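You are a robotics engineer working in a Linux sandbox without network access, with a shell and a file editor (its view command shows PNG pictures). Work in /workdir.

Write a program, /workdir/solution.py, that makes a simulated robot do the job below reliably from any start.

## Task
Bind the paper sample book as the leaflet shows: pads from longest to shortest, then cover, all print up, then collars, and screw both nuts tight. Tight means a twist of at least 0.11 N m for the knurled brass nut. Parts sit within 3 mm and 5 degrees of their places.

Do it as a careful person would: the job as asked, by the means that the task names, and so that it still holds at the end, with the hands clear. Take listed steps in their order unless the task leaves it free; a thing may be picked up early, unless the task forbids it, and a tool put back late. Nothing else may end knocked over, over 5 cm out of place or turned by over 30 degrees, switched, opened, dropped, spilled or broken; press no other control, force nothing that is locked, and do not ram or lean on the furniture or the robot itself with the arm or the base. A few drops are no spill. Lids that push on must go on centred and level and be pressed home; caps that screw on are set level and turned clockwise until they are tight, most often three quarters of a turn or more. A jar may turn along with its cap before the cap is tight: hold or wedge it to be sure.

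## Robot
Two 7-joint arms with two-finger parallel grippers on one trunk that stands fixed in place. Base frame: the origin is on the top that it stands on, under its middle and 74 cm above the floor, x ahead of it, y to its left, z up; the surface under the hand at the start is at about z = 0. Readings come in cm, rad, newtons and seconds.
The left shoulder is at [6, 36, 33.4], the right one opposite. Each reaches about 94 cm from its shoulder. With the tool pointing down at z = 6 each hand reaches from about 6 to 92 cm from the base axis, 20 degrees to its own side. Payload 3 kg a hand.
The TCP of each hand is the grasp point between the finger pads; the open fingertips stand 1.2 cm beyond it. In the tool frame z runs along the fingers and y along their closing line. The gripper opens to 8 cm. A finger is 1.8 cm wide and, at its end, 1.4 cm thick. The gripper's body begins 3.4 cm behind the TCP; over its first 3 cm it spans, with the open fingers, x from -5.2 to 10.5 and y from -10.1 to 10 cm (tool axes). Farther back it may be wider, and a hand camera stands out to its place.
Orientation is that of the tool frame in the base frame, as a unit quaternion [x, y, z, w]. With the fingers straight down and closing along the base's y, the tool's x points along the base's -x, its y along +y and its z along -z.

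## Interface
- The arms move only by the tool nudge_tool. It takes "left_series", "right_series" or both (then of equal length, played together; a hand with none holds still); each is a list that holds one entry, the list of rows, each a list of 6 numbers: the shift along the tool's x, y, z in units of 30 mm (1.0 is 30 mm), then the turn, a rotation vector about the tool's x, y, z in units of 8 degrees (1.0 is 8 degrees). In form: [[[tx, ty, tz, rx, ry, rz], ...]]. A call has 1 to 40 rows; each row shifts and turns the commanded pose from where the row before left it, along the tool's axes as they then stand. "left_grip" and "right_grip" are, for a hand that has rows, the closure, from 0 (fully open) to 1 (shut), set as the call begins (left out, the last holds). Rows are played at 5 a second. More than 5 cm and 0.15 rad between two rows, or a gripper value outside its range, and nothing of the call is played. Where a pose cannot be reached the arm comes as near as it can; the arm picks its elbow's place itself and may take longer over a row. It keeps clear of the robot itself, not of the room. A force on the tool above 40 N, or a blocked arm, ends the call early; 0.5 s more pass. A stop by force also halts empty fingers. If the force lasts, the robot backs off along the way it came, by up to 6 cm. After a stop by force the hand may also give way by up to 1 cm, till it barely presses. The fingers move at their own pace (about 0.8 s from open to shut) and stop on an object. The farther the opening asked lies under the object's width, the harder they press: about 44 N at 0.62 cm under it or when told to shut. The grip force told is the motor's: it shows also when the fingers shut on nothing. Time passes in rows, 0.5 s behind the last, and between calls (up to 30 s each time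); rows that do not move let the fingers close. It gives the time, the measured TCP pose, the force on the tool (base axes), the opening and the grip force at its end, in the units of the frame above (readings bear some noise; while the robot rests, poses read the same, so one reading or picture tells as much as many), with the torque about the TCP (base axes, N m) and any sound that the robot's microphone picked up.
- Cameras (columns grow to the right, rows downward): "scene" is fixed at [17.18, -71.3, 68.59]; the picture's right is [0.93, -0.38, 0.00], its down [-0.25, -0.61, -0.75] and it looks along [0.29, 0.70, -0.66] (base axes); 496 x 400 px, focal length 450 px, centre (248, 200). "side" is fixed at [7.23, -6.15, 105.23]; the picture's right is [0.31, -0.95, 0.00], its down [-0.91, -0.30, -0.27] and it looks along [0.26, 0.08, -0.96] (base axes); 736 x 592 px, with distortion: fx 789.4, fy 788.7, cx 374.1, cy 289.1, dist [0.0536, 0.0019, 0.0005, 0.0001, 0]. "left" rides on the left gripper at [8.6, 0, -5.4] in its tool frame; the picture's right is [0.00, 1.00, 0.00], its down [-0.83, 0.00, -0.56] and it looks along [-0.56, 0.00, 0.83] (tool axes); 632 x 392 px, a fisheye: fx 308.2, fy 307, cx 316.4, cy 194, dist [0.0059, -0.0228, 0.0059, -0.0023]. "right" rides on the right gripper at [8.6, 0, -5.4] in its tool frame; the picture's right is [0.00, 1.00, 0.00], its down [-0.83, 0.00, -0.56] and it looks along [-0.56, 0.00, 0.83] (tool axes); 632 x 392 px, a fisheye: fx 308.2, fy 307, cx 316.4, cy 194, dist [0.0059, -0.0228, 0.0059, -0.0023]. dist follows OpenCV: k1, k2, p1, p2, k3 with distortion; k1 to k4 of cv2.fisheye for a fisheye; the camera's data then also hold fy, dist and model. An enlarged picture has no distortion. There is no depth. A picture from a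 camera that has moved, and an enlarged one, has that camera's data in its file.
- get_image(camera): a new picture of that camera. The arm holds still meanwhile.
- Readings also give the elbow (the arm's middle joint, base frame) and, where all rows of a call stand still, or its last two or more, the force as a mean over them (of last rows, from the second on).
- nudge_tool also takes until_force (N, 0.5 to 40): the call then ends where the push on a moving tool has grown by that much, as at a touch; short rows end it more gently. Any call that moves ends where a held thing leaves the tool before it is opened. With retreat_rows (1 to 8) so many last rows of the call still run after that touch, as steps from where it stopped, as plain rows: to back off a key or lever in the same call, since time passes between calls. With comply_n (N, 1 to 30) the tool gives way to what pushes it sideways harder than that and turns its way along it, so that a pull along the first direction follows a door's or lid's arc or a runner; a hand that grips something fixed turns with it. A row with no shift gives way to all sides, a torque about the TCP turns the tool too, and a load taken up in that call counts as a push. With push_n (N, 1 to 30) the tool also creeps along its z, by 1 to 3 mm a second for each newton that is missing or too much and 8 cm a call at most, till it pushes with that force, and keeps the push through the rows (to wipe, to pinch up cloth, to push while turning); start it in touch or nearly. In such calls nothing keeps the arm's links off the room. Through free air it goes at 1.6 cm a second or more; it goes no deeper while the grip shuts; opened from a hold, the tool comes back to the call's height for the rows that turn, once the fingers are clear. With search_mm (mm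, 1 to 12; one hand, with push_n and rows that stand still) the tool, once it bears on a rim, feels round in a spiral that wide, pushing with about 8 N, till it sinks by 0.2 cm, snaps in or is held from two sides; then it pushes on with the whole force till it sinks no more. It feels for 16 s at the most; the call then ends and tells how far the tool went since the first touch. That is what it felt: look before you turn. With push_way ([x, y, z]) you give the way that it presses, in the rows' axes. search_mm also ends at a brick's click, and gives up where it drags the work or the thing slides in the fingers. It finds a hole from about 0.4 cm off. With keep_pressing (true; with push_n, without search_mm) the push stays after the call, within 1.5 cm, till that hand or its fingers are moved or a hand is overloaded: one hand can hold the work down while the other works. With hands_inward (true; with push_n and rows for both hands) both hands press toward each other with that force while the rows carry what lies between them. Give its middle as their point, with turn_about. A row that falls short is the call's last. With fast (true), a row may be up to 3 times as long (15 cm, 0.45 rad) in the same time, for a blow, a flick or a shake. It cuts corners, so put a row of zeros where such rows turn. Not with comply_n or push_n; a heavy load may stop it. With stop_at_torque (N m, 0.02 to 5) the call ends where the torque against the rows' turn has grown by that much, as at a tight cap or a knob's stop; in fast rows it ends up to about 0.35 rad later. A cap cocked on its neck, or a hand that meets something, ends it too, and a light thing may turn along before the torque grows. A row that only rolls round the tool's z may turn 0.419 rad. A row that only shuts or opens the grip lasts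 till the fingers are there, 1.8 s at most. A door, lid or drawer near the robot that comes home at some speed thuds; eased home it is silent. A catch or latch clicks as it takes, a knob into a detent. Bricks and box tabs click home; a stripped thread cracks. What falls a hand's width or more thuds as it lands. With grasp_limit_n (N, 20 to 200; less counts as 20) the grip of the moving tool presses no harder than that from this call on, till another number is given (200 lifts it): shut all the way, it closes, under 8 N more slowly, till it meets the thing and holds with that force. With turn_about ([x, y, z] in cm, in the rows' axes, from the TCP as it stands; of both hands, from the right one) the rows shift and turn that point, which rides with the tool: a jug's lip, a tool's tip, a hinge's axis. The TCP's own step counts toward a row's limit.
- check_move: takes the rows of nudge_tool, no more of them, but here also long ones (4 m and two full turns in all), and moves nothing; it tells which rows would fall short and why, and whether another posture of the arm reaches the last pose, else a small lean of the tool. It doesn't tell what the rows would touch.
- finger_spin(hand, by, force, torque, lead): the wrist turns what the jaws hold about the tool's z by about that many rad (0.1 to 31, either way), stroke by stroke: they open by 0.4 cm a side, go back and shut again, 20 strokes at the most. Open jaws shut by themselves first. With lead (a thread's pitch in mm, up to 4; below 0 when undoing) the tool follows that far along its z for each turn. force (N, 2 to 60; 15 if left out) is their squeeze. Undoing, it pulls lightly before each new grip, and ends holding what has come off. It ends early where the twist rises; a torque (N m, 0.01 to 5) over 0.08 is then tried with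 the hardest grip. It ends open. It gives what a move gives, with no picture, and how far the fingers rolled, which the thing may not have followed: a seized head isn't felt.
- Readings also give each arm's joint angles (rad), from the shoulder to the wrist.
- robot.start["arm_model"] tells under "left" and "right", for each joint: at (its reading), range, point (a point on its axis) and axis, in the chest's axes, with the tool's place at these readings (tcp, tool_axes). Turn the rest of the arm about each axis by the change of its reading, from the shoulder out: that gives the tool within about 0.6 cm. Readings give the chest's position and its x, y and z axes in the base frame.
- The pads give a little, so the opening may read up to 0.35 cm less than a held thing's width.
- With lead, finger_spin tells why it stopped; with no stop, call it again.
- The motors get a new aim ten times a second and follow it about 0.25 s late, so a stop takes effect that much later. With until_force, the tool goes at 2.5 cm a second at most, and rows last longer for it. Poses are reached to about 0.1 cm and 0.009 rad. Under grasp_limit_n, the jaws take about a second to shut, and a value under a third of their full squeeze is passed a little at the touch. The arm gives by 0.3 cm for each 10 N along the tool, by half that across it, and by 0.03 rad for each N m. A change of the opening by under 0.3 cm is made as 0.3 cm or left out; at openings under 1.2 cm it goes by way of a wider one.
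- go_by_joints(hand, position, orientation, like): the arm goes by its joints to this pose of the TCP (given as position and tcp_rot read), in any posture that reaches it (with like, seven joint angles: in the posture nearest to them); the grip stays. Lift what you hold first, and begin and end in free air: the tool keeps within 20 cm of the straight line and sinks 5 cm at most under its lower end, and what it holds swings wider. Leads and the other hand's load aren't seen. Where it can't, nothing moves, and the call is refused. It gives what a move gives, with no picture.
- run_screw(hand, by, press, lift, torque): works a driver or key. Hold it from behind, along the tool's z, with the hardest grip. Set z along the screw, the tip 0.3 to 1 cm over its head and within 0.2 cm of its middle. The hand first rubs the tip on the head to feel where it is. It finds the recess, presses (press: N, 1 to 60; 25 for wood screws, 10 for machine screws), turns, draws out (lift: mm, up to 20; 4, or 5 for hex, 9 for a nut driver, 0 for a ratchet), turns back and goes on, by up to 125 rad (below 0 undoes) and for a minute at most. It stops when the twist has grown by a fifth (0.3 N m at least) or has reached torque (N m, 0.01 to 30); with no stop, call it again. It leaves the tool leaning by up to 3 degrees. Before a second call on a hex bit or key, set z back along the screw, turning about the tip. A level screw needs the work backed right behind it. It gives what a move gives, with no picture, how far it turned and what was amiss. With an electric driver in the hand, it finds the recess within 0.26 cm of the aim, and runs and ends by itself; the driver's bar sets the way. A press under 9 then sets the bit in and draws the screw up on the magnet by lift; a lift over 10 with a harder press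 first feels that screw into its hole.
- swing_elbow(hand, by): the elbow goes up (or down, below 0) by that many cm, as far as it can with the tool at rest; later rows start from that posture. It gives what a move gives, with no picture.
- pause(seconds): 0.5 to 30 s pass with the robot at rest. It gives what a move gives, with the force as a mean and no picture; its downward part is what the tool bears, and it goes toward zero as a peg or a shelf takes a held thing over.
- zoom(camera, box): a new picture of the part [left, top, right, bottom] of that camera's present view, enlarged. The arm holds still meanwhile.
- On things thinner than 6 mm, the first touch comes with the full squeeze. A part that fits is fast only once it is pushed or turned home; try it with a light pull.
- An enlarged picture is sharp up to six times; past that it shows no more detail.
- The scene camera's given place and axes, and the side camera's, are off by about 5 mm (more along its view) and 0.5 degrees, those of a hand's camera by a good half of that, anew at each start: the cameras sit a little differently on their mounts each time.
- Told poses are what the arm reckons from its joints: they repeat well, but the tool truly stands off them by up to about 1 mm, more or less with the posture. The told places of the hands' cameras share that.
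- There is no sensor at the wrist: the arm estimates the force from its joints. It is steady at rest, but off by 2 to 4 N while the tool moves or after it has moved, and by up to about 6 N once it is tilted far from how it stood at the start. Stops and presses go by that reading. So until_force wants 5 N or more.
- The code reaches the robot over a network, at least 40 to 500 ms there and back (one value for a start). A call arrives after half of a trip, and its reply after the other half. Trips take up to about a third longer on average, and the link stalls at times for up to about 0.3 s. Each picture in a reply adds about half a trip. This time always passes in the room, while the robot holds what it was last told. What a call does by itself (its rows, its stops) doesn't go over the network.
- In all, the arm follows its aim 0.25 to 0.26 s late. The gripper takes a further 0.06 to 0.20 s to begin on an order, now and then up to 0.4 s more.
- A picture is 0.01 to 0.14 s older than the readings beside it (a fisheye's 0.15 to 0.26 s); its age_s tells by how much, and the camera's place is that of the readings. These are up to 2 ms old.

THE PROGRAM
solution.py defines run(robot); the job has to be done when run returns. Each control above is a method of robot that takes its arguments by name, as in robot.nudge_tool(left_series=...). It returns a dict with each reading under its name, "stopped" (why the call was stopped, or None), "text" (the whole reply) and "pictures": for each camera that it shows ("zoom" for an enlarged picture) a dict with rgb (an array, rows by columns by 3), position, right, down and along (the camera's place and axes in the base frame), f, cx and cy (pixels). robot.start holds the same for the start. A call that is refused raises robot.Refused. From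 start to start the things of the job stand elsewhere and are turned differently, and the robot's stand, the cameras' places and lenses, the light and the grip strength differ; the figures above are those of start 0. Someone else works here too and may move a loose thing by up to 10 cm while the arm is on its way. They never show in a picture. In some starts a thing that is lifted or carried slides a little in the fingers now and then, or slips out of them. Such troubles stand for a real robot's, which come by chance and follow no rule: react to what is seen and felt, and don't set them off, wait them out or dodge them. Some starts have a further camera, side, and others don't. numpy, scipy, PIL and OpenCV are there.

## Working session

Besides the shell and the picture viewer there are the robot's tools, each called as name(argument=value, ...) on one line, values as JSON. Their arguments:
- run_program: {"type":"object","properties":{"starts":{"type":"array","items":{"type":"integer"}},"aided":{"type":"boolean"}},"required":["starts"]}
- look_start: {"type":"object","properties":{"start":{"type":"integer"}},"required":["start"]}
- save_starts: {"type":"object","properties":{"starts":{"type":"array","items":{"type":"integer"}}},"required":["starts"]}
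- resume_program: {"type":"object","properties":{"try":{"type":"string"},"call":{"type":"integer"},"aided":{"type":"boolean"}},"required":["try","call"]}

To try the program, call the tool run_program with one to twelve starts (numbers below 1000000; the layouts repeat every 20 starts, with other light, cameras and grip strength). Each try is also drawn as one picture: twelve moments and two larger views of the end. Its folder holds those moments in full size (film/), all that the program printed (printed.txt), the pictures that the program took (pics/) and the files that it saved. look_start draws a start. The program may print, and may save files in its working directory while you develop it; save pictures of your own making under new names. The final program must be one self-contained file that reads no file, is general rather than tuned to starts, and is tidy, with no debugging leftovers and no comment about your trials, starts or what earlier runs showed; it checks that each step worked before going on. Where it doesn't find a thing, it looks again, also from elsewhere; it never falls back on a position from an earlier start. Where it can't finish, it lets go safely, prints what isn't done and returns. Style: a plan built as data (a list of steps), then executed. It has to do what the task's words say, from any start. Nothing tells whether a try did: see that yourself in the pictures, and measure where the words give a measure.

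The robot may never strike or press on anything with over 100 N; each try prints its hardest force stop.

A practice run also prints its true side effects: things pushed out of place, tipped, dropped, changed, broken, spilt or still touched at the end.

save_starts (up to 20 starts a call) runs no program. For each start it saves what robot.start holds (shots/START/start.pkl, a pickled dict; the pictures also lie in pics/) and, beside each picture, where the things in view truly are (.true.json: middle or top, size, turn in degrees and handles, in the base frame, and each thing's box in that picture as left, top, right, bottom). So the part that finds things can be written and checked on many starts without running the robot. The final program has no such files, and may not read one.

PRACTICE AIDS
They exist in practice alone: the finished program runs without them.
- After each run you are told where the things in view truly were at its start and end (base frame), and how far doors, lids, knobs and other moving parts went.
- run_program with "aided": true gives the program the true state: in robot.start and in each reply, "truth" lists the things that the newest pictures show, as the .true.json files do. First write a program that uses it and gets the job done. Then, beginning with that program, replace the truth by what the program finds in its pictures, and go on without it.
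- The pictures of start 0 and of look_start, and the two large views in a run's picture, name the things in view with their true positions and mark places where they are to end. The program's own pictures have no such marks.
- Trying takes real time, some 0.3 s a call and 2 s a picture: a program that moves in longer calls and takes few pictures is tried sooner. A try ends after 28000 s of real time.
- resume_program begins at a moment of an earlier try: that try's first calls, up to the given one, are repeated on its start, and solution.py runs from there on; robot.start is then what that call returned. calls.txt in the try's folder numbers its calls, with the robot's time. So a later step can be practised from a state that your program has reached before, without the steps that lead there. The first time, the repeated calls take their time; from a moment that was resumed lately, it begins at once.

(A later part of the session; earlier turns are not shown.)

```bash
cd /workdir && cat src/g_job.py
```

```text
# ---------------------------------------------------------------------------------- handling

Grasp = namedtuple("Grasp", "cost hold width opening")
Grasp.__doc__ = "A way to take a thing: its pose in the tool, its width there, and the fingers' opening on the way in."

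GRIP_FORCE = 32
STEEP = 40
HANDOVER = Pose((40, 0, 26), turn(Z, 90) @ turn(Y, 90))
PITCHES = (0, 10, 20, 30, 40, 50, -10, -25)
FINGER_ROOM = ((0.45, 0.0), (0.2, 0.5), (0.05, 1.5))  # room to spare, and what it adds to a grasp's cost


def sheet_grasps(thing, offsets, facings):
    """Across the sheet at these offsets from its middle, the camera toward its holes (180) or away (0)."""
    depths = ((1.8 * thing.half[2], 0), (thing.half[2], 0.3), (0.1, 0.7), (-0.8 * thing.half[2], 1.3))
    best_view = np.clip(4 * (thing.mouth[0] - 4), 0, 18)
    for offset, facing, pitch, (depth, shallowness), opening in itertools.product(
            offsets, facings, PITCHES, depths, (7.0, 6.3)):
        R = pointing_down(facing, pitch)
        ahead = turn(Z, facing) @ -X
        p = offset * X - 0.9 * np.sin(np.radians(pitch)) * ahead + (finger_drop(pitch) - depth - thing.half[2]) * Z
        cost = abs(offset - 0.4) / 3 + abs(pitch - best_view) / 40 + shallowness * (1 + abs(pitch) / 80) + (7 - opening) / 2
        yield Grasp(cost, Pose(p, R).inverse, SHEET_WIDTH, opening)


def upright_grasps(part):
    """From straight above, so that the grooves in the fingers centre the collar or nut."""
    heights = (0.18, 0.35) if part.shape is COLLAR else (0.4, 0.65, 0.95)
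    for yaw, height, play in itertools.product(range(-190, 41, 10), heights, (1.0, 0.55)):
        tool = Pose(part.pose.p + (FINGER_REACH + height - part.half[2]) * Z, pointing_down(yaw))
        cost = abs(yaw) / 200 + 2 * (height - heights[0]) + (1 - play)
        yield Grasp(cost, tool.inverse @ level(part.pose.p, 0), 2 * part.half[0], 2 * part.half[0] + play)


def shifting_grasps(part):
    """All ways to pinch a collar or nut. Best are those from which the hand, by pitching, can stand it up."""
    for yaw, pitch in itertools.product(heading(part.pose.R[:, 2]) + np.arange(0, 360, 15), PITCHES):
        R = pointing_down(yaw, pitch).T @ part.pose.R
        sides = [part.shape.contacts(side * R[1]) @ R.T for side in (1, -1)]
        width, askew = np.ptp(np.vstack(sides)[:, 1]), 45 - abs(angle_between(R[:, 2], Y) % 90 - 45)
        cost = part.unrest(pointing_down(0, righting_pitch(part, R)) @ R) / 12 + askew / 15 + abs(pitch) / 100
        for x, z in itertools.product(np.linspace(-0.75, 0.75, 7), np.linspace(0.45, 1.45, 5)):
            inside = min(np.minimum(FINGER_HALF_WIDTH - np.abs(points[:, 0] + x), FINGER_REACH - points[:, 2] - z).max()
                         for points in sides)
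            for play in (1.0, 0.55) if inside > 0.28 else ():
                yield Grasp(cost + 2 * x ** 2 + 2 * (z - 0.4) ** 2 + (1 - play), Pose((x, 0, z), R), width, width + play)


def righting_pitch(part, R):
    """The pitch at which to set down a collar or nut that has these axes in the tool."""
    return min(range(-25, 51, 5), key=lambda pitch: part.unrest(pointing_down(0, pitch) @ R) + abs(pitch) / 10)


class Handler(Bench):
    """Picking things up and putting them down."""

    def touches_down(self, thing, grasp, tool):
        """Whether the open fingers all but stand on the surface that a sheet lies on."""
        return not thing.is_round and not self.has_room(tool.shifted(-0.2 * Z), grasp.opening, thing, padding=0)

    def fits(self, thing, grasp, tool, padding):
        """Whether the hand has room for a grasp, and closes on nothing but the thing even if it comes a little low."""
        if not self.has_room(tool, grasp.opening, thing, padding):
            return False
        slack = 0.0 if thing.is_round or self.touches_down(thing, grasp, tool) else 0.1
        return self.has_room(tool.shifted(-slack * Z), grasp.width - 0.3, thing, padding=0)

    def choose_grasp(self, hand, thing, grasps, destinations):
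        """The best grasp with room for the hand, from which it can also get to one of the destinations."""
        def reachable(tool):
            key = tuple(np.round(np.r_[tool.p[:2] / 1.5, rotvec(tool.R) * 8]))
            if key not in known:
                known[key] = self.can_reach(hand, tool)
            return known[key]

        known, options = {}, []
        for grasp in grasps:
            tool = thing.pose @ grasp.hold.inverse
            cost = grasp.cost + hand.strain(tool) + sum(sameness(tool, tried) for tried in thing.tried_grasps)
            options += [(cost + tightness, grasp, tool, padding) for padding, tightness in FINGER_ROOM]
        for _, grasp, tool, padding in sorted(options, key=lambda option: option[0]):
            if self.fits(thing, grasp, tool, padding) and reachable(tool):
                if any(reachable(goal) for goal in itertools.islice(destinations(thing, grasp.hold), 4)):
                    return grasp
        return None

    def pick_up(self, hand, thing, grasps, destinations):
        """Take the thing by the best of the grasps; False if none of them will do."""
        for _ in range(4):
            grasp = self.choose_grasp(hand, thing, grasps, destinations)
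            if grasp is None:
                break
            if not hand.calibrated:
                self.calibrate(hand)
            self.travel(hand, (thing.pose @ grasp.hold.inverse).shifted(APPROACH * Z), opening=grasp.opening)
            self.last_look(hand, thing)
            tool = thing.pose @ grasp.hold.inverse
            thing.tried_grasps.append(tool)
            if self.fits(thing, grasp, tool.shifted(0.04 * Z), padding=0) and hand.reaches(tool):
                self.take(hand, thing, grasp, tool)
                self.lift(hand)
                return True
        return False

    def take(self, hand, thing, grasp, tool):
        """Go down and close. For a sheet that lies flat on something, the fingers first feel for that surface."""
        further = 0.4 * self.touches_down(thing, grasp, tool)
        hand.settle(tool.shifted(1.6 * Z), tolerance=0.1)
        meant = hand.aim.shifted(-1.6 * Z)
        short = hand.feel(meant.shifted(-further * Z))
        if short > 0.35 + further:
            raise Setback(f"the fingers landed on something beside the {thing.name}")
        if short or further:
            hand.move(hand.aim.shifted((0.04 if further else 0.12) * Z) if short else meant)
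        self.grip(hand, thing, grasp)

    @staticmethod
    def grip(hand, thing, grasp):
        hand.close(GRIP_FORCE)
        if not -0.45 < hand.opening - grasp.width < 0.2:
            hand.open(grasp.opening)
            raise Setback(f"the fingers did not close on the {thing.name}")
        hand.load, hand.hold = thing, grasp.hold

    def lift(self, hand):
        """Raise the load clear of the posts. A sheet that may hang on them is levelled first, or it would jam."""
        thing, rise = hand.load, APPROACH
        mouth = thing.pose @ thing.mouth
        if np.linalg.norm((mouth - self.book.p)[:2]) < 4:
            rise = max(TIP_HEIGHT + 1 - mouth[2], 1.5)
            if not thing.is_round and mouth[2] > thing.pose.p[2] and thing.pose.tilt < STEEP:
                hand.move(hand.aim.turned(aligning(thing.pose.R[:, 2], Z), mouth), step=0.3)
        hand.move(hand.aim.shifted(rise * Z), step=0.8)

    def last_look(self, hand, thing):
        """Just above the thing, make sure that it is still there and take its exact place."""
        if thing.is_round:
            view = hand.look(thing.pose.p + box_corners((1.5, 1.5, 1)))
            match = identify([view], thing.shape, [thing.pose], (0.5, 0.5) + (FIXED,) * 4, play=0.8, good=0.65)
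        else:
            view = hand.look()
            match = self.refine(thing, [view], [thing.pose], play=1.2)
            self.refit_boards([view], thing.pose.p)
        if match.score < 0.45:
            raise Setback(f"the {thing.name} is no longer where it was")
        thing.pose = match.pose

    def check_load(self, hand):
        """Measure how the load sits in the fingers; it may have slid or pivoted. Gives the picture."""
        thing, tool = hand.load, hand.pose
        held = tool @ hand.hold
        if thing.is_round:
            view = hand.look(held.p + box_corners((1, 1, 1)))
        else:
            front = thing.grid[(hand.hold @ thing.grid)[:, 0] > -1.5]
            view = hand.look(held @ front)
        pivot = tool @ (0, 0, 0.8)
        poses = [held.turned(turn(tool.R[:, 1], angle), pivot).shifted(-sag * Z)
                 for sag in (0, 0.4, 0.8) for angle in (0, -4, 4, -9, 9, -15, 15, -24, 24)]
        freedom = (0.4, 0.1, 0.4, FIXED, 6, FIXED) if thing.is_round else (0.5, 0.1, 0.4, 1, 6, 1)
        match = identify([view], thing.shape, poses, freedom, play=1.2, good=0.65, axes=tool.R)
        if match.score < 0.4:
            raise Setback(f"the {thing.name} sits askew in the fingers")
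        hand.hold = tool.inverse @ match.pose
        return view

    def resting_places(self, thing, hold):
        """Tool poses at which a thing, held like this, can be left lying tidily; the nearest first."""
        return self.open_spots(thing, hold) if thing.is_round else self.vacant_slots(thing, hold)

    def open_spots(self, part, hold):
        """On the emptied pad boards, a tipped part lying lengthwise so that the hand can pitch freely over it."""
        pitch = righting_pitch(part, hold.R)
        turns = [pointing_down(yaw, pitch) for yaw in sorted(range(-180, 180, 15), key=abs)]
        turns = [R for R in turns if part.unrest(R @ hold.R) < TOPPLING_LEAN or abs((R @ hold.R)[1, 2]) < 0.14]
        solid = np.vstack([HAND_BODY, *finger_parts(3.2), hold @ part.shape.rings[:, :3]])
        spots = [board.pose @ (x, y, BOARD_TOP / 2) for board in self.pad_boards for x in (-3, 3) for y in (-7.3, 7.3)]
        for spot in sorted(spots, key=lambda spot: np.linalg.norm(spot - part.pose.p)):
            if all(self.has_room(Pose(spot + 2 * Z, pointing_down(0, extreme)), 3.0, part) for extreme in (-25, 50)):
                for R in turns[:2]:
                    tool = Pose(spot - R @ hold.p, R).at_height(spot[2] + 0.12 - (solid @ R[2]).min())
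                    if self.has_room(tool, 3.2, part):
                        yield tool

    def vacant_slots(self, thing, hold):
        blocks = self.blocks(thing)
        slots = [level(board.pose @ (x, 0, 0), board.pose.yaw + swing) for board in self.pad_boards
                 for x in MIDDLE_SLOTS for swing in (90, -90) if abs(wrap(board.pose.yaw + swing - self.book.yaw)) < 90]
        for slot in sorted(slots, key=lambda slot: np.linalg.norm(slot.p - thing.pose.p)):
            tool = slot.at_height(thing.height) @ hold.inverse
            vacant = surface_heights(blocks, slot @ (1.1 * thing.grid)).max() < RAIL_TOP + 0.1
            if vacant and self.has_room(tool.shifted(0.2 * Z), 7.0, thing, padding=0.1):
                yield tool

    def put_down(self, hand):
        """Leave the load at a tidy place or, failing that, where it was taken from."""
        thing = hand.load
        places = itertools.islice(self.resting_places(thing, hand.hold), 12)
        tool = next((tool for tool in places if self.can_reach(hand, tool)), thing.pose @ hand.hold.inverse)
        self.travel(hand, tool.shifted(APPROACH * Z))
        hand.move(tool.shifted(1.2 * Z), step=0.8)
        hand.feel(tool.shifted(0.05 * Z))
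        hand.open(hand.opening + 1.4)
        left_at = tool @ hand.hold
        thing.pose = Pose(left_at.p) if thing.is_round else left_at
        hand.move(hand.aim.shifted(APPROACH * Z), step=0.8)

    def carry_aside(self, hand, thing, grasps):
        if not self.pick_up(hand, thing, grasps, self.resting_places):
            return False
        self.check_load(hand)
        self.put_down(hand)
        return True

    def way_out(self, thing, grasps):
        """The shift of a thing that is hemmed in after which most of these grasps have room."""
        def merit(shift):
            way = thing.pose @ thing.grid + 0.12 * Z + np.linspace(0, 1, 9)[:, None, None] * shift
            clearance = np.minimum(distances(blocks, way).min(axis=1), 0)
            there = thing.pose.shifted(shift)
            if not thing.is_round:
                there = level(there.p, there.yaw).at_height(self.ground_under(thing, there) + thing.half[2])
            room = sum(self.fits(thing, grasp, there @ grasp.hold.inverse, 0.3) for grasp in sample)
            return np.sqrt(room) + 20 * (clearance.min() - clearance[0]) - 0.15 * np.linalg.norm(shift)

        blocks, sample = self.blocks(thing), grasps[::len(grasps) // 60 | 1]
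        return max((turn(Z, thing.pose.yaw + angle) @ (distance * X)
                    for distance in (2, 3.5, 5, 7) for angle in range(0, 360, 30)), key=merit)

    def drag(self, hand, thing, top, shift):
        """Press on the thing with the shut fingers and slide it; False if this hand cannot get there."""
        for pitch, yaw in itertools.product((0, 25, -15, 45), (0, -90, 90)):
            start = Pose(top + finger_drop(pitch) * Z, pointing_down(yaw, pitch))
            if all(self.has_room(tool, 0, thing) and self.can_reach(hand, tool) for tool in (start, start.shifted(shift))):
                self.travel(hand, start.shifted(APPROACH * Z), opening=0.3)
                hand.feel(start.shifted(-Z))
                hand.move(hand.aim.shifted(shift), step=0.3, push_n=8)
                thing.pose = thing.pose.shifted((hand.aim.p - start.p) * (X + Y))
                hand.move(hand.aim.shifted(APPROACH * Z), step=0.8)
                return True
        return False

    def drag_clear(self, hand, thing, grasps):
        top = thing.pose.p + (thing.depth(thing.pose.R) if thing.is_round else thing.half[2]) * Z
        return self.drag(hand, thing, top, self.way_out(thing, grasps))

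    def lay_flat(self, hand, thing, _):
        """Pinch a sheet that leans on its edge, stand it clear of its prop and tip it over.

        If a finger cannot get behind it, drag it along to where the book is lower.
        """
        outward = unit(thing.pose.R[:, 2] * (X + Y))
        rising = np.sign(thing.pose.R[2, 1]) * thing.half[1] * thing.pose.R[:, 1]
        for offset, swing in itertools.product((0, 0.3, -0.3, 0.6, -0.6, 0.85, -0.85), (-90, 90)):
            middle = thing.pose @ (offset * thing.half[0] * X)
            start = Pose(middle + rising + 0.7 * outward, pointing_down(heading(outward) + swing))
            upright = start.shifted((middle - rising - start.p) * (X + Y))
            aside = upright.shifted(4.5 * outward)
            if self.has_room(start, 3.6, thing) and self.can_reach(hand, start) and self.can_reach(hand, aside):
                self.travel(hand, start.shifted(APPROACH * Z), opening=3.6)
                if hand.feel(start) > 0.5:
                    raise Setback(f"the fingers landed on the {thing.name}")
                hand.move(upright, step=0.4)
< truncated lines 264-311 >
...          if hand.load:
                self.put_down(hand)


# ----------------------------------------------------------------------------------- binding

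SIGHTING_OFFSETS = ((2.4, 0), (3.4, 0), (4.5, 0), (5.5, 0), (0, 6.8), (0, -6.8), (-2.5, 6.8), (-2.5, -6.8))
ENTRY_DEPTH = 0.9
STROKE = 50
NUT_CLEAR, NUT_LIGHT_GRIP, NUT_HARD_GRIP = 2.3, 1.5, 0.0
TIGHT = 0.11
TWIST_MARGIN = 0.03
TWISTS_TO_STAND = 4
TRIAL_TURN = 6
STACK_GIVE = 0.08


class Binder(Handler):
    """The steps of the job. Each begins with a fresh look, so that it can be repeated after a setback."""

    def get_bearings(self):
        for hand in (self.right, self.left):
            if self.book is None and hand.aim.p[2] < 32:
                hand.move(hand.aim.at_height(33))
        self.survey()
        self.calibrate(self.left)
        self.survey()
        self.sweep_for(self.collars + self.nuts, self.cover_board.pose.p, stretches=3)

    def over_seat(self, thing, hold, height):
        """The tool pose that holds the thing level over its seat, with its mouth at this height over the tips."""
        target = self.book @ thing.seat.at_height(height + thing.half[2])
        if not thing.is_round:
            return target @ hold.inverse
        R = pointing_down(self.book.yaw - 90 + (STROKE if thing.shape is NUT else -STROKE) * 0.8)
        R = aligning(R @ hold.R[:, 2], Z) @ R
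        return Pose(target.p - R @ hold.p, R)

    def release_pose(self, thing, hold):
        """As low over the seat as the fingers can go."""
        tool = self.over_seat(thing, hold, (thing.seat @ thing.mouth)[2])
        overhang = (self.book @ thing.seat @ thing.mouth)[2] - (tool @ finger_parts(0)[0])[:, 2].min()
        return tool.shifted(max(overhang + 0.2, 0) * Z)

    def sighting_poses(self, thing, hold):
        """Tool poses that hold the thing beside the posts, so that the camera sees them past it."""
        above = self.over_seat(thing, hold, 0.9 + 0.9 * self.nuts[0].bound)
        ahead = unit(above.R[:, 0] * (1, 1, 0))
        tips = self.book @ box_corners((0.4, 2.2, 0.45)) - 0.45 * Z
        for back, aside in SIGHTING_OFFSETS:
            tool = above.shifted(aside * above.R[:, 1] - back * ahead)
            view = self.left.lens_at(tool, 2 * thing.half[1])
            view.cover(tool @ hold @ thing.corners)
            if view.sees(tips).all():
                yield tool

    def seat_places(self, thing, hold):
        """The release pose, if the thing can be threaded when it is held like this."""
        tool = self.release_pose(thing, hold)
        room = thing.is_round or self.has_room(tool, 7.2, thing)
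        return [tool] if room and any(self.sighting_poses(thing, hold)) else []

    def load_height(self):
        """How far the mouth of the left hand's load is over the tips."""
        return (self.book.inverse @ self.left.pose @ self.left.hold @ self.left.load.mouth)[2]

    def sight_posts(self):
        """Hold the load beside the posts and measure both."""
        hand, thing = self.left, self.left.load
        poses = self.sighting_poses(thing, hand.hold)
        tool = next((tool for tool in poses if hand.reaches(self.in_aisle(tool, tool.p[2]), tool)), None)
        if tool is None:
            raise Setback(f"the {thing.name} hides the posts")
        self.travel(hand, tool)
        view = self.check_load(hand)
        if not thing.is_round and holes_shown(view, thing, hand.pose @ hand.hold) < 0.45:
            raise Setback(f"the holes of the {thing.name} are not at this end")
        self.locate_posts(hand)

    def enter(self, depth):
        """Bring the load down over the posts' tips by this much."""
        hand, thing = self.left, self.left.load
        for miss in ((0, 0), (0, 0), (0.12, 0), (-0.12, 0), (0, 0.12), (0, -0.12)):
            self.sight_posts()
            above = self.over_seat(thing, hand.hold, 0.4).shifted(self.book.R[:, :2] @ miss)
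            hand.move(above.at_height(hand.aim.p[2]), step=1.5)
            hand.settle(above, hand.hold @ thing.mouth)
            hand.feel(hand.aim.shifted(-(0.4 + depth) * Z), step=0.08)
            self.check_load(hand)
            if self.load_height() < -0.6 * depth:
                return
            hand.move(hand.aim.shifted((1 + depth) * Z), step=0.4)
        raise Setback(f"the {thing.name} will not go onto the posts")

    def pass_shoulder(self):
        """A hole's rim catches where the thread meets the shank, so ease the load past it with a slight sway."""
        hand, thing = self.left, self.left.load
        for _ in range(4):
            drop = self.load_height() + THREAD_LENGTH + 0.3
            rows = np.arange(1, 33)
            hand.play([hand.aim.shifted(0.13 * np.sin(row * np.pi / 4) * self.book.R[:, 0] - drop * row / 32 * Z)
                       for row in rows])
            self.check_load(hand)
            if self.load_height() < -THREAD_LENGTH - 0.15:
                return
            hand.settle(self.over_seat(thing, hand.hold, -ENTRY_DEPTH), hand.hold @ thing.mouth)
        raise Setback(f"the {thing.name} sticks on the posts")

    def slide_on(self):
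        """Thread the sheet or collar that the left hand holds, let go of it at its seat and see that it lies there."""
        hand, thing = self.left, self.left.load
        self.enter(ENTRY_DEPTH)
        self.pass_shoulder()
        release = hand.aim.at_height(self.release_pose(thing, hand.hold).p[2])
        if hand.feel(release, step=0.25, force=8) > 0.6:
            raise Setback(f"the {thing.name} does not slide down the posts")
        self.let_go_and_check()

    def let_go_and_check(self):
        hand, thing = self.left, self.left.load
        hand.open(2 * thing.half[1] + (0.8 if thing.is_round else 1.6))
        thing.pose = self.book @ thing.seat
        raised = hand.aim.shifted(APPROACH * Z)
        hand.move(raised, raised, step=0.8)
        if thing.is_round:
            view = hand.look(thing.pose.p + box_corners((1.5, 1.5, 1)))
            match = identify([view], thing.shape, [thing.pose], (0.1, 0.1, 0.5, 1, 1, FIXED), play=0.8, good=0.6)
        else:
            match = self.refine(thing, [hand.look()], [thing.pose], play=0.8)
        thing.pose = match.pose
        if match.score < 0.4 or not self.confirm_seated(thing):
            raise Setback(f"the {thing.name} did not settle in its place")

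    def confirm_seated(self, thing):
        off = self.book.inverse @ thing.pose @ thing.mouth - thing.seat @ thing.mouth
        level_enough = (thing.lean(thing.pose.R) < 12 if thing.is_round else
                        thing.pose.tilt < 4.5 and abs(wrap(thing.pose.yaw - self.book.yaw)) < 5)
        thing.bound = bool(np.hypot(*off[:2]) < 0.5 and abs(off[2]) < 0.25 and level_enough)
        self.set_book(self.book)
        return thing.bound

    def add_sheet(self, index):
        thing = self.sheets[index]
        reach = thing.half[0] - 1
        for _ in range(6):
            self.survey()
            self.find_sheet(thing)
            if not thing.face_down and self.confirm_seated(thing):
                return
            grasps = list(sheet_grasps(thing, (0, 0.7, -0.7, 1.4, -1.4), [180]))
            if not self.pick_up(self.left, thing, grasps, self.seat_places):
                self.rearrange(thing, list(sheet_grasps(thing, np.linspace(-reach, reach, int(reach) * 2 + 1), [180, 0])))
            elif thing.face_down:
                self.turn_over()
            else:
                self.slide_on()
                return
        raise Setback(f"the {thing.name} cannot be taken the right way round")

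    def fetch(self, part):
        """Get a collar or nut upright into the left hand. False if it turns out to be in its place already."""
        for _ in range(4):
            self.survey()
            self.find_small_part(part)
            if self.confirm_seated(part):
                return False
            if part.lean(part.pose.R) < 8:
                part.pose = Pose(part.pose.p)
                if self.pick_up(self.left, part, list(upright_grasps(part)), self.seat_places):
                    return True
            self.rearrange(part, list(shifting_grasps(part)))
        raise Setback(f"the {part.name} cannot be stood upright")

    def add_collar(self, index):
        if self.fetch(self.collars[index]):
            self.slide_on()

    def add_nut(self, index):
        if self.fetch(self.nuts[index]):
            self.enter(NUT_SLIP_ON + 0.05)
            self.let_go_and_check()

    def astride_book(self):
        """The right hand's pose with a finger on either side of the book's far end, well away from the nuts."""
        height = self.book.p[2] - TIP_HEIGHT + MAT_TOP + 0.25 + finger_drop(-25)
        return Pose(self.book @ (-17.6 * X), pointing_down(self.book.yaw, -25)).at_height(height)

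    def steady_book(self):
        """Set the right hand astride the book, so that it cannot turn along with a nut."""
        hand = self.right
        if np.linalg.norm(hand.aim.p - self.astride_book().p) < 1.5:
            return
        self.survey()
        self.stand_over(self.left, self.book.p, (2, 0, 4), self.book.yaw - 90)
        self.travel(hand, self.astride_book().shifted(5 * Z), opening=FULL_OPENING)
        self.locate_posts(self.left)
        hand.settle(self.astride_book().shifted(2.5 * Z), tolerance=0.15)
        if hand.feel(hand.aim.shifted(-2.5 * Z)) > 0.3:
            raise Setback("the right hand landed on the book")

    def around_nut(self, index, yaw):
        """The left hand's pose for turning a nut; within the stroke its fingers miss the other one."""
        middle = self.book @ self.collars[index].seat.p + (COLLAR.half[2] + NUT.half[2]) * Z
        return Pose(middle + 0.85 * Z, pointing_down(self.book.yaw - 90 + yaw))

    def hover_over_nut(self, index, yaw):
        self.travel(self.left, self.around_nut(index, yaw).shifted(APPROACH * Z), opening=NUT_CLEAR)

    def gap_under_nut(self, index):
        """Look at a nut from two sides; gives how far it is off its collar, below 0 once it squeezes the pads."""
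        hand, nut, views = self.left, self.nuts[index], []
        for yaw in (-STROKE, STROKE):
            self.hover_over_nut(index, yaw)
            self.locate_posts(hand)
            views.append(hand.look(nut.pose.p + box_corners((1.5, 1.5, 1))))
        match = identify(views, NUT, [nut.pose], (0.3, 0.3, 0.4, 2, 2, FIXED), play=0.8, good=0.7)
        if match.score < 0.5:
            raise Setback("the nut is not to be seen on its post")
        nut.seat = nut.seat.at_height(match.pose.p[2] - self.book.p[2])
        return (nut.seat @ nut.mouth - self.collars[index].seat.p)[2] - COLLAR.half[2]

    def reach_for_nut(self, index):
        hand = self.left
        self.hover_over_nut(index, STROKE)
        self.locate_posts(hand)
        tool = self.around_nut(index, STROKE)
        hand.settle(tool.shifted(2.2 * Z))
        if hand.feel(hand.aim.shifted(-2.2 * Z), step=0.25) > 0.3:
            raise Setback("the fingers landed on a nut")

    def leave_nut(self):
        self.left.move(self.left.aim.shifted(APPROACH * Z), step=1.2)

    def run_nut_down(self, index):
        """Spin a nut down onto its collar, with a grip so light that it slips once the nut is snug."""
        hand, nut = self.left, self.nuts[index]
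        advance = THREAD_PITCH * 2 * STROKE / 360
        self.steady_book()
        for _ in range(4):
            gap = self.gap_under_nut(index)
            if gap < 0.06:
                return
            self.reach_for_nut(index)
            for _ in range(round((gap + STACK_GIVE) / advance)):
                hand.roll(2 * STROKE, NUT_LIGHT_GRIP)
                hand.roll(-2 * STROKE, NUT_CLEAR)
                nut.seat = nut.seat.shifted(-advance * Z)
            self.leave_nut()
        raise Setback("the nut does not go down")

    def try_twist(self):
        """Give the nut a short, hard twist. The torque that goes as the fingers open is what it stood."""
        hand = self.left
        hand.roll(TRIAL_TURN, NUT_HARD_GRIP)
        twisting = hand.read("moment")[2]
        hand.open(NUT_CLEAR)
        return twisting - hand.read("moment")[2]

    def tighten_nut(self, index):
        """Turn the nut with the hardest grip until it has stood the twist asked for again and again."""
        hand, twists = self.left, []
        self.steady_book()
        self.hover_over_nut(index, STROKE)
        self.right.close(20)
        if abs(self.right.opening - SHEET_WIDTH) > 0.4:
            raise Setback("the right hand has no hold of the book")
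        self.reach_for_nut(index)
        for _ in range(12):
            hand.roll(2 * STROKE - 3 * TRIAL_TURN, NUT_HARD_GRIP)
            hand.open(NUT_CLEAR)
            if sum(twist >= TIGHT + TWIST_MARGIN for twist in twists) >= TWISTS_TO_STAND:
                self.right.open(FULL_OPENING)
                self.leave_nut()
                print(f"The {POST_NAMES[index]} nut stood a twist of {max(twists):.2f} N m.")
                self.nuts[index].seat = self.nuts[index].seat.shifted(-STACK_GIVE * Z)
                return
            twists += [self.try_twist() for _ in range(3)]
            hand.roll(-2 * STROKE, NUT_CLEAR)
        raise Setback("the nut does not come tight")

    def withdraw(self):
        self.clear_hands()
        self.park(self.right)
        self.park(self.left)

    def carry_out(self, step):
        for attempt in range(ATTEMPTS):
            try:
                if attempt:
                    self.clear_hands()
                step.action(self, *step.arguments)
                return True
            except (Setback, ValueError, cv2.error) as setback:
                print(f"{step.title}: {setback}")
        return False


# -------------------------------------------------------------------------------------- plan

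Step = namedtuple("Step", "title action arguments")

ATTEMPTS = 8
SHEET_NAMES = [name for name, _, _ in PADS] + ["cover"]
POST_NAMES = ["first", "second"]
PLAN = [
    Step("find the parts", Binder.get_bearings, ()),
    *[Step(f"put on the {name}", Binder.add_sheet, (i,)) for i, name in enumerate(SHEET_NAMES)],
    *[Step(f"put on the {name} collar", Binder.add_collar, (i,)) for i, name in enumerate(POST_NAMES)],
    *[Step(f"put on the {name} nut", Binder.add_nut, (i,)) for i, name in enumerate(POST_NAMES)],
    *[Step(f"run the {name} nut down", Binder.run_nut_down, (i,)) for i, name in enumerate(POST_NAMES)],
    *[Step(f"tighten the {name} nut", Binder.tighten_nut, (i,)) for i, name in enumerate(POST_NAMES)],
    Step("take the hands away", Binder.withdraw, ()),
]


def run(robot):
    binder = Binder(robot)
    for index, step in enumerate(PLAN):
        if not binder.carry_out(step):
            undone = PLAN[index:-1] if binder.carry_out(PLAN[-1]) else PLAN[index:]
            print("Not done:", "; ".join(step.title for step in undone))
            return
    print("The book is bound and both nuts are tight.")
```

```bash
cd /workdir && cat src/a_geometry.py src/b_shapes.py src/c_things.py
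```

```text
"""Bind the paper sample book: stack pads and cover on the posts, add the collars, screw the nuts tight.

All lengths are in cm. Everything is located with the hand cameras, by fitting edge models of
the known parts to the pictures. The left hand assembles; the right hand steadies the book and
fetches what the left cannot reach.
"""
import itertools
from collections import namedtuple
from functools import cached_property

import cv2
import numpy as np
from scipy.optimize import least_squares
from scipy.spatial.transform import Rotation

X, Y, Z = np.eye(3)


# ---------------------------------------------------------------------------------- geometry

def turn(axis, degrees):
    return Rotation.from_rotvec(np.radians(degrees) * np.asarray(axis, float)).as_matrix()


def rotvec(R):
    return Rotation.from_matrix(R).as_rotvec()


def unit(v):
    return v / np.maximum(np.linalg.norm(v, axis=-1, keepdims=True), 1e-9)


def angle_between(a, b):
    return np.degrees(np.arccos(np.clip(unit(a) @ unit(b), -1, 1)))


def heading(v):
    return np.degrees(np.arctan2(v[1], v[0]))


def wrap(degrees, middle=0.0):
    return (degrees - middle + 180) % 360 - 180 + middle


def aligning(a, b):
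    """The smallest rotation that turns direction a into direction b."""
    return turn(unit(np.cross(a, b) + 1e-7 * Y), angle_between(a, b))


def pointing_down(yaw, pitch=0.0):
    """Tool axes. At yaw 0 the camera is toward -x; pitch leans the wrist away from the camera."""
    return turn(Z, yaw) @ np.diag([-1.0, 1.0, -1.0]) @ turn(Y, pitch)


def box_corners(half):
    return np.array(list(itertools.product((-1, 1), repeat=3))) * half


class Pose:
    def __init__(self, p=(0, 0, 0), R=np.eye(3)):
        self.p, self.R = np.array(p, float), np.array(R, float)

    def __matmul__(self, other):
        if isinstance(other, Pose):
            return Pose(self @ other.p, self.R @ other.R)
        return np.asarray(other, float) @ self.R.T + self.p

    @property
    def inverse(self):
        return Pose(-self.R.T @ self.p, self.R.T)

    @property
    def yaw(self):
        return heading(self.R[:, 0])

    @property
    def tilt(self):
        return angle_between(self.R[:, 2], Z)

    def shifted(self, by):
        return Pose(self.p + by, self.R)

    def at_height(self, z):
        return Pose([self.p[0], self.p[1], z], self.R)

    def turned(self, R, about):
        return Pose(about + R @ (self.p - about), R @ self.R)


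def level(p, yaw):
    return Pose(p, turn(Z, yaw))


def end_for_end(pose):
    return pose @ Pose(R=turn(Z, 180))


def overturned(pose):
    return pose @ Pose(R=turn(X, 180))


# ------------------------------------------------------------------------------------ shapes
# A shape lists, in its own frame, points on the edges that an eye may see, with their directions.

def segment(a, b, spacing):
    a, b = np.array(a, float), np.array(b, float)
    n = max(1, round(np.linalg.norm(b - a) / spacing))
    points = a + (b - a) * ((np.arange(n) + 0.5) / n)[:, None]
    return np.hstack([points, np.tile(unit(b - a), (n, 1))])


def rectangle(centre, half, spacing):
    corners = centre + np.array([(1, 1, 0), (-1, 1, 0), (-1, -1, 0), (1, -1, 0), (1, 1, 0)]) * half
    return np.vstack([segment(a, b, spacing) for a, b in zip(corners, corners[1:])])


def circle(centre, radius, n):
    t = (np.arange(n) + 0.5) * 2 * np.pi / n
    c, s, o = np.cos(t), np.sin(t), np.zeros(n)
    return np.column_stack([centre[0] + radius * c, centre[1] + radius * s, centre[2] + o, -s, c, o])


class Shape:
    def visible_edges(self, eye):
        edges = self.edges(eye)
        steps = np.geomspace(0.05, 2.0, 16)[:, None, None]
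        sight = edges[:, :3] + steps * unit(eye - edges[:, :3])
        return edges[~self.contains(sight).any(axis=0)]


class Slab(Shape):
    """A box about its middle, long along x, with through holes and with ribs (x, y, half sizes, height) on its top."""

    def __init__(self, length, width, thickness, holes=(), ribs=()):
        self.half = np.array([length, width, thickness]) / 2
        self.holes = np.array(holes, float).reshape(-1, 2)
        self.ribs = [(np.array([x, y, (thickness + c) / 2]), np.array([a, b, c / 2])) for x, y, a, b, c in ribs]
        spacing = max(0.3, (length + width) / 80)
        parts = [rectangle(side * self.half * Z, self.half, spacing) for side in (1, -1)]
        parts += [circle((*hole, side * self.half[2]), HOLE_RADIUS, 20) for side in (1, -1) for hole in self.holes]
        parts += [rectangle(middle + half * Z, half, spacing) for middle, half in self.ribs]
        self.outline = np.vstack(parts)

    def edges(self, eye):
        return self.outline

    def contains(self, points):
        inside = (np.abs(points) < self.half - 0.008).all(axis=-1)
        for hole in self.holes:
            inside &= np.linalg.norm(points[..., :2] - hole, axis=-1) > HOLE_RADIUS + 0.008
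        return inside


class Holes(Shape):
    """The upper rims of a sheet's two holes, about the point midway between them."""

    def visible_edges(self, eye):
        return np.vstack([circle((0, y, 0), HOLE_RADIUS, 20) for y in POST_OFFSETS])


class Turned(Shape):
    """A solid of revolution about z, from a rising (z, radius) profile, bored from below."""

    def __init__(self, profile, bore=0.0, bore_top=-np.inf):
        self.z, self.r = np.array(profile, float).T
        self.bore, self.bore_top = bore, bore_top
        self.half = np.array([self.r.max(), self.r.max(), np.ptp(self.z) / 2])
        rings = list(profile) + [(z, bore) for z in self.z[[0, -1]] if z <= bore_top]
        self.rings = np.vstack([circle((0, 0, z), r, int(12 + 28 * r)) for z, r in rings])

    def edges(self, eye):
        parts = [self.rings]
        for z0, z1, r0, r1 in zip(self.z, self.z[1:], self.r, self.r[1:]):
            if r0 == r1 and np.hypot(*eye[:2]) > r0:
                half_angle = np.arccos(r0 / np.hypot(*eye[:2]))
                for t in np.arctan2(eye[1], eye[0]) + np.array([-half_angle, half_angle]):
                    x, y = r0 * np.cos(t), r0 * np.sin(t)
                    parts.append(segment((x, y, z0), (x, y, z1), 0.12))
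        return np.vstack(parts)

    def contains(self, points):
        r, z = np.linalg.norm(points[..., :2], axis=-1), points[..., 2]
        bored = (r < self.bore + 0.008) & (z < self.bore_top + 0.01)
        return (r < np.interp(z, self.z, self.r) - 0.008) & (z > self.z[0]) & (z < self.z[-1]) & ~bored

    def contacts(self, direction):
        """Where a flat jaw touches it that comes from this direction."""
        along = self.rings[:, :3] @ direction
        return self.rings[along > along.max() - 0.04, :3]


class Group(Shape):
    def __init__(self, *members):
        self.members = members
        self.half = np.max([shape.half + np.abs(offset) for shape, offset in members], axis=0)

    def edges(self, eye):
        return np.vstack([s.edges(eye - o) + np.r_[o, 0, 0, 0] for s, o in self.members])

    def contains(self, points):
        return np.any([s.contains(points - o) for s, o in self.members], axis=0)


# ------------------------------------------------------------------------------------ things
# Sheets have x toward their holes and z out of their print; collars and nuts have z up.
# The book's frame lies midway between the tips of its posts, with x toward that end.

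SHEET_WIDTH = 5.6
HOLE_RADIUS = 0.3
HOLE_INSET = 1.2
POST_OFFSETS = (1.8, -1.8)
POST_LENGTH = 6.8
THREAD_LENGTH = 1.25
THREAD_PITCH = 0.08
NUT_SLIP_ON = 0.5
BOARD_TOP = 0.8
RAIL_TOP = 1.6
MAT_TOP = 0.3
TIP_HEIGHT = 7.5
LEAFLET_SLOPE = 63
TOPPLING_LEAN = 35

PADS = [("purple pad", 19.6, (118, 64, 140)), ("blue pad", 18.2, (33, 73, 137)),
        ("green pad", 16.8, (47, 140, 52)), ("yellow pad", 15.4, (235, 205, 30)),
        ("orange pad", 14.0, (185, 88, 14)), ("red pad", 12.6, (168, 34, 23)),
        ("pink pad", 11.2, (235, 160, 162)), ("white pad", 9.8, (195, 186, 156))]
BLACK, WHITE, GREEN = (58, 53, 42), (195, 186, 160), (42, 67, 45)
WOOD, BRASS, STEEL = (165, 132, 86), (195, 142, 42), (165, 152, 122)
PALETTE = [colour for _, _, colour in PADS] + [BLACK, GREEN, WOOD]

COLLAR = Turned([(-0.4, 0.75), (0.4, 0.75)], bore=0.29, bore_top=0.4)
NUT = Turned([(-0.72, 0.65), (-0.52, 0.65), (-0.42, 0.9), (0.62, 0.9), (0.72, 0.8)], bore=0.275, bore_top=0.3)
MIDDLE_SLOTS = (-4.3, 4.3)
COVER_SLOT = 8.5
PAD_BOARD = Slab(33, 22, BOARD_TOP, ribs=[(0, y, 16.5, 0.4, RAIL_TOP - BOARD_TOP) for y in (-3.2, 3.2)])
COVER_RAILS = [(COVER_SLOT + x, 0, 0.4, 3.5, RAIL_TOP - BOARD_TOP) for x in (-1.6, 1.6)]
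COVER_BOARD = Slab(27, 7.5, BOARD_TOP, ribs=COVER_RAILS + [(x, 0, 0.2, 0.2, 0.5) for x in (-11.0, -7.2, -3.4, 0.4)])

Block = namedtuple("Block", "pose half radius")
Block.__doc__ = "An obstacle: a box with rounded corners that reaches down from its top without end."


def post_tip(length):
    return Turned([(-length, 0.245), (-0.1, 0.245), (0.0, 0.15)])


class Thing:
    """Something on the table. `seat` is its place in the book's frame, and it is `bound` once it sits there."""

    def __init__(self, name, shape, colour, height):
        self.name, self.shape, self.colour, self.height = name, shape, colour, height
        self.half = shape.half
        self.pose = self.seat = None
        self.bound = self.face_down = False
        self.tried_grasps, self.mirages = [], []

    @property
    def is_round(self):
        return isinstance(self.shape, Turned)

    @property
    def mouth(self):
        """Where a post enters from below; for a sheet, the point midway between its holes."""
        return np.array([0 if self.is_round else self.half[0] - HOLE_INSET, 0, -self.half[2]])

    @property
    def corners(self):
        return box_corners(self.half)

    @cached_property
    def grid(self):
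        """Points all over its top and its underside."""
        return np.array(list(itertools.product(*[np.linspace(-h, h, int(2.8 * h) + 2) for h in self.half])))

    def doubt(self, pose):
        """Grows with each time that it was sought at this place in vain."""
        return 0.15 * sum(np.linalg.norm(pose.p - p) < self.half[1] + 0.3 for p in self.mirages)

    def lean(self, R):
        """Degrees by which a collar or nut with these axes is off upright."""
        tilt = angle_between(R[:, 2], Z)
        return min(tilt, 180 - tilt) if self.shape is COLLAR else tilt

    def unrest(self, R):
        """Least if a collar or nut with these axes would come to stand when let go, next least if it lies on its side."""
        return min(self.lean(R), TOPPLING_LEAN + abs(self.lean(R) - 90))

    def depth(self, R):
        """How far it reaches below its middle with these axes."""
        if self.is_round:
            return self.half[2] * abs(R[2, 2]) + self.half[0] * np.hypot(*R[:2, 2])
        return self.half @ np.abs(R[2])

    def blocks(self):
        if self.is_round:
            R = self.pose.R
            along = self.half[0] * abs(R[2, 2]) + self.half[2] * np.hypot(*R[:2, 2])
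            half = np.array([along, self.half[0], self.depth(R)])
            return [Block(level(self.pose.p, heading(R[:, 2])), half, half[:2].min() * abs(R[2, 2]) ** 8)]
        return [Block(self.pose @ Pose(middle), half, 0.0) for middle, half in [((0, 0, 0), self.half), *self.shape.ribs]]


def sheet(name, length, thickness, colour):
    holes = [(length / 2 - HOLE_INSET, y) for y in POST_OFFSETS]
    return Thing(name, Slab(length, SHEET_WIDTH, thickness, holes), colour, RAIL_TOP + thickness / 2)


def distances(blocks, points, padding=0.0):
    """How far each point is from the table and the blocks, these widened by the padding; 2 cm at most."""
    nearest = np.minimum(points[..., 2], 2.0)
    flat = points.reshape(-1, 3)
    middle, spread = (flat.max(axis=0) + flat.min(axis=0)) / 2, np.ptp(flat, axis=0) / 2
    for pose, half, radius in blocks:
        gaps = (middle - pose.p) @ pose.R
        if (np.r_[np.abs(gaps[:2]), gaps[2]] - spread @ np.abs(pose.R) - half > 2 + padding).any():
            continue
        local = (points - pose.p) @ pose.R
        beyond = np.abs(local[..., :2]) - half[:2] + radius
        beside = np.linalg.norm(np.maximum(beyond, 0), axis=-1) + np.minimum(beyond.max(axis=-1), 0) - radius - padding
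        above = local[..., 2] - half[2]
        outside = np.hypot(np.maximum(beside, 0), np.maximum(above, 0))
        nearest = np.minimum(nearest, outside + np.minimum(np.maximum(beside, above), 0))
    return nearest


def surface_heights(blocks, places):
    """The height of the topmost surface at each of the places."""
    heights = np.zeros(len(places))
    for pose, half, _ in blocks:
        top, normal = pose @ (half[2] * Z), pose.R[:, 2]
        spots = places + np.outer((top - places) @ normal / normal[2], Z)
        inside = (np.abs((spots - top) @ pose.R[:, :2]) < half[:2]).all(axis=1)
        heights = np.maximum(heights, spots[:, 2] * inside)
    return heights
```

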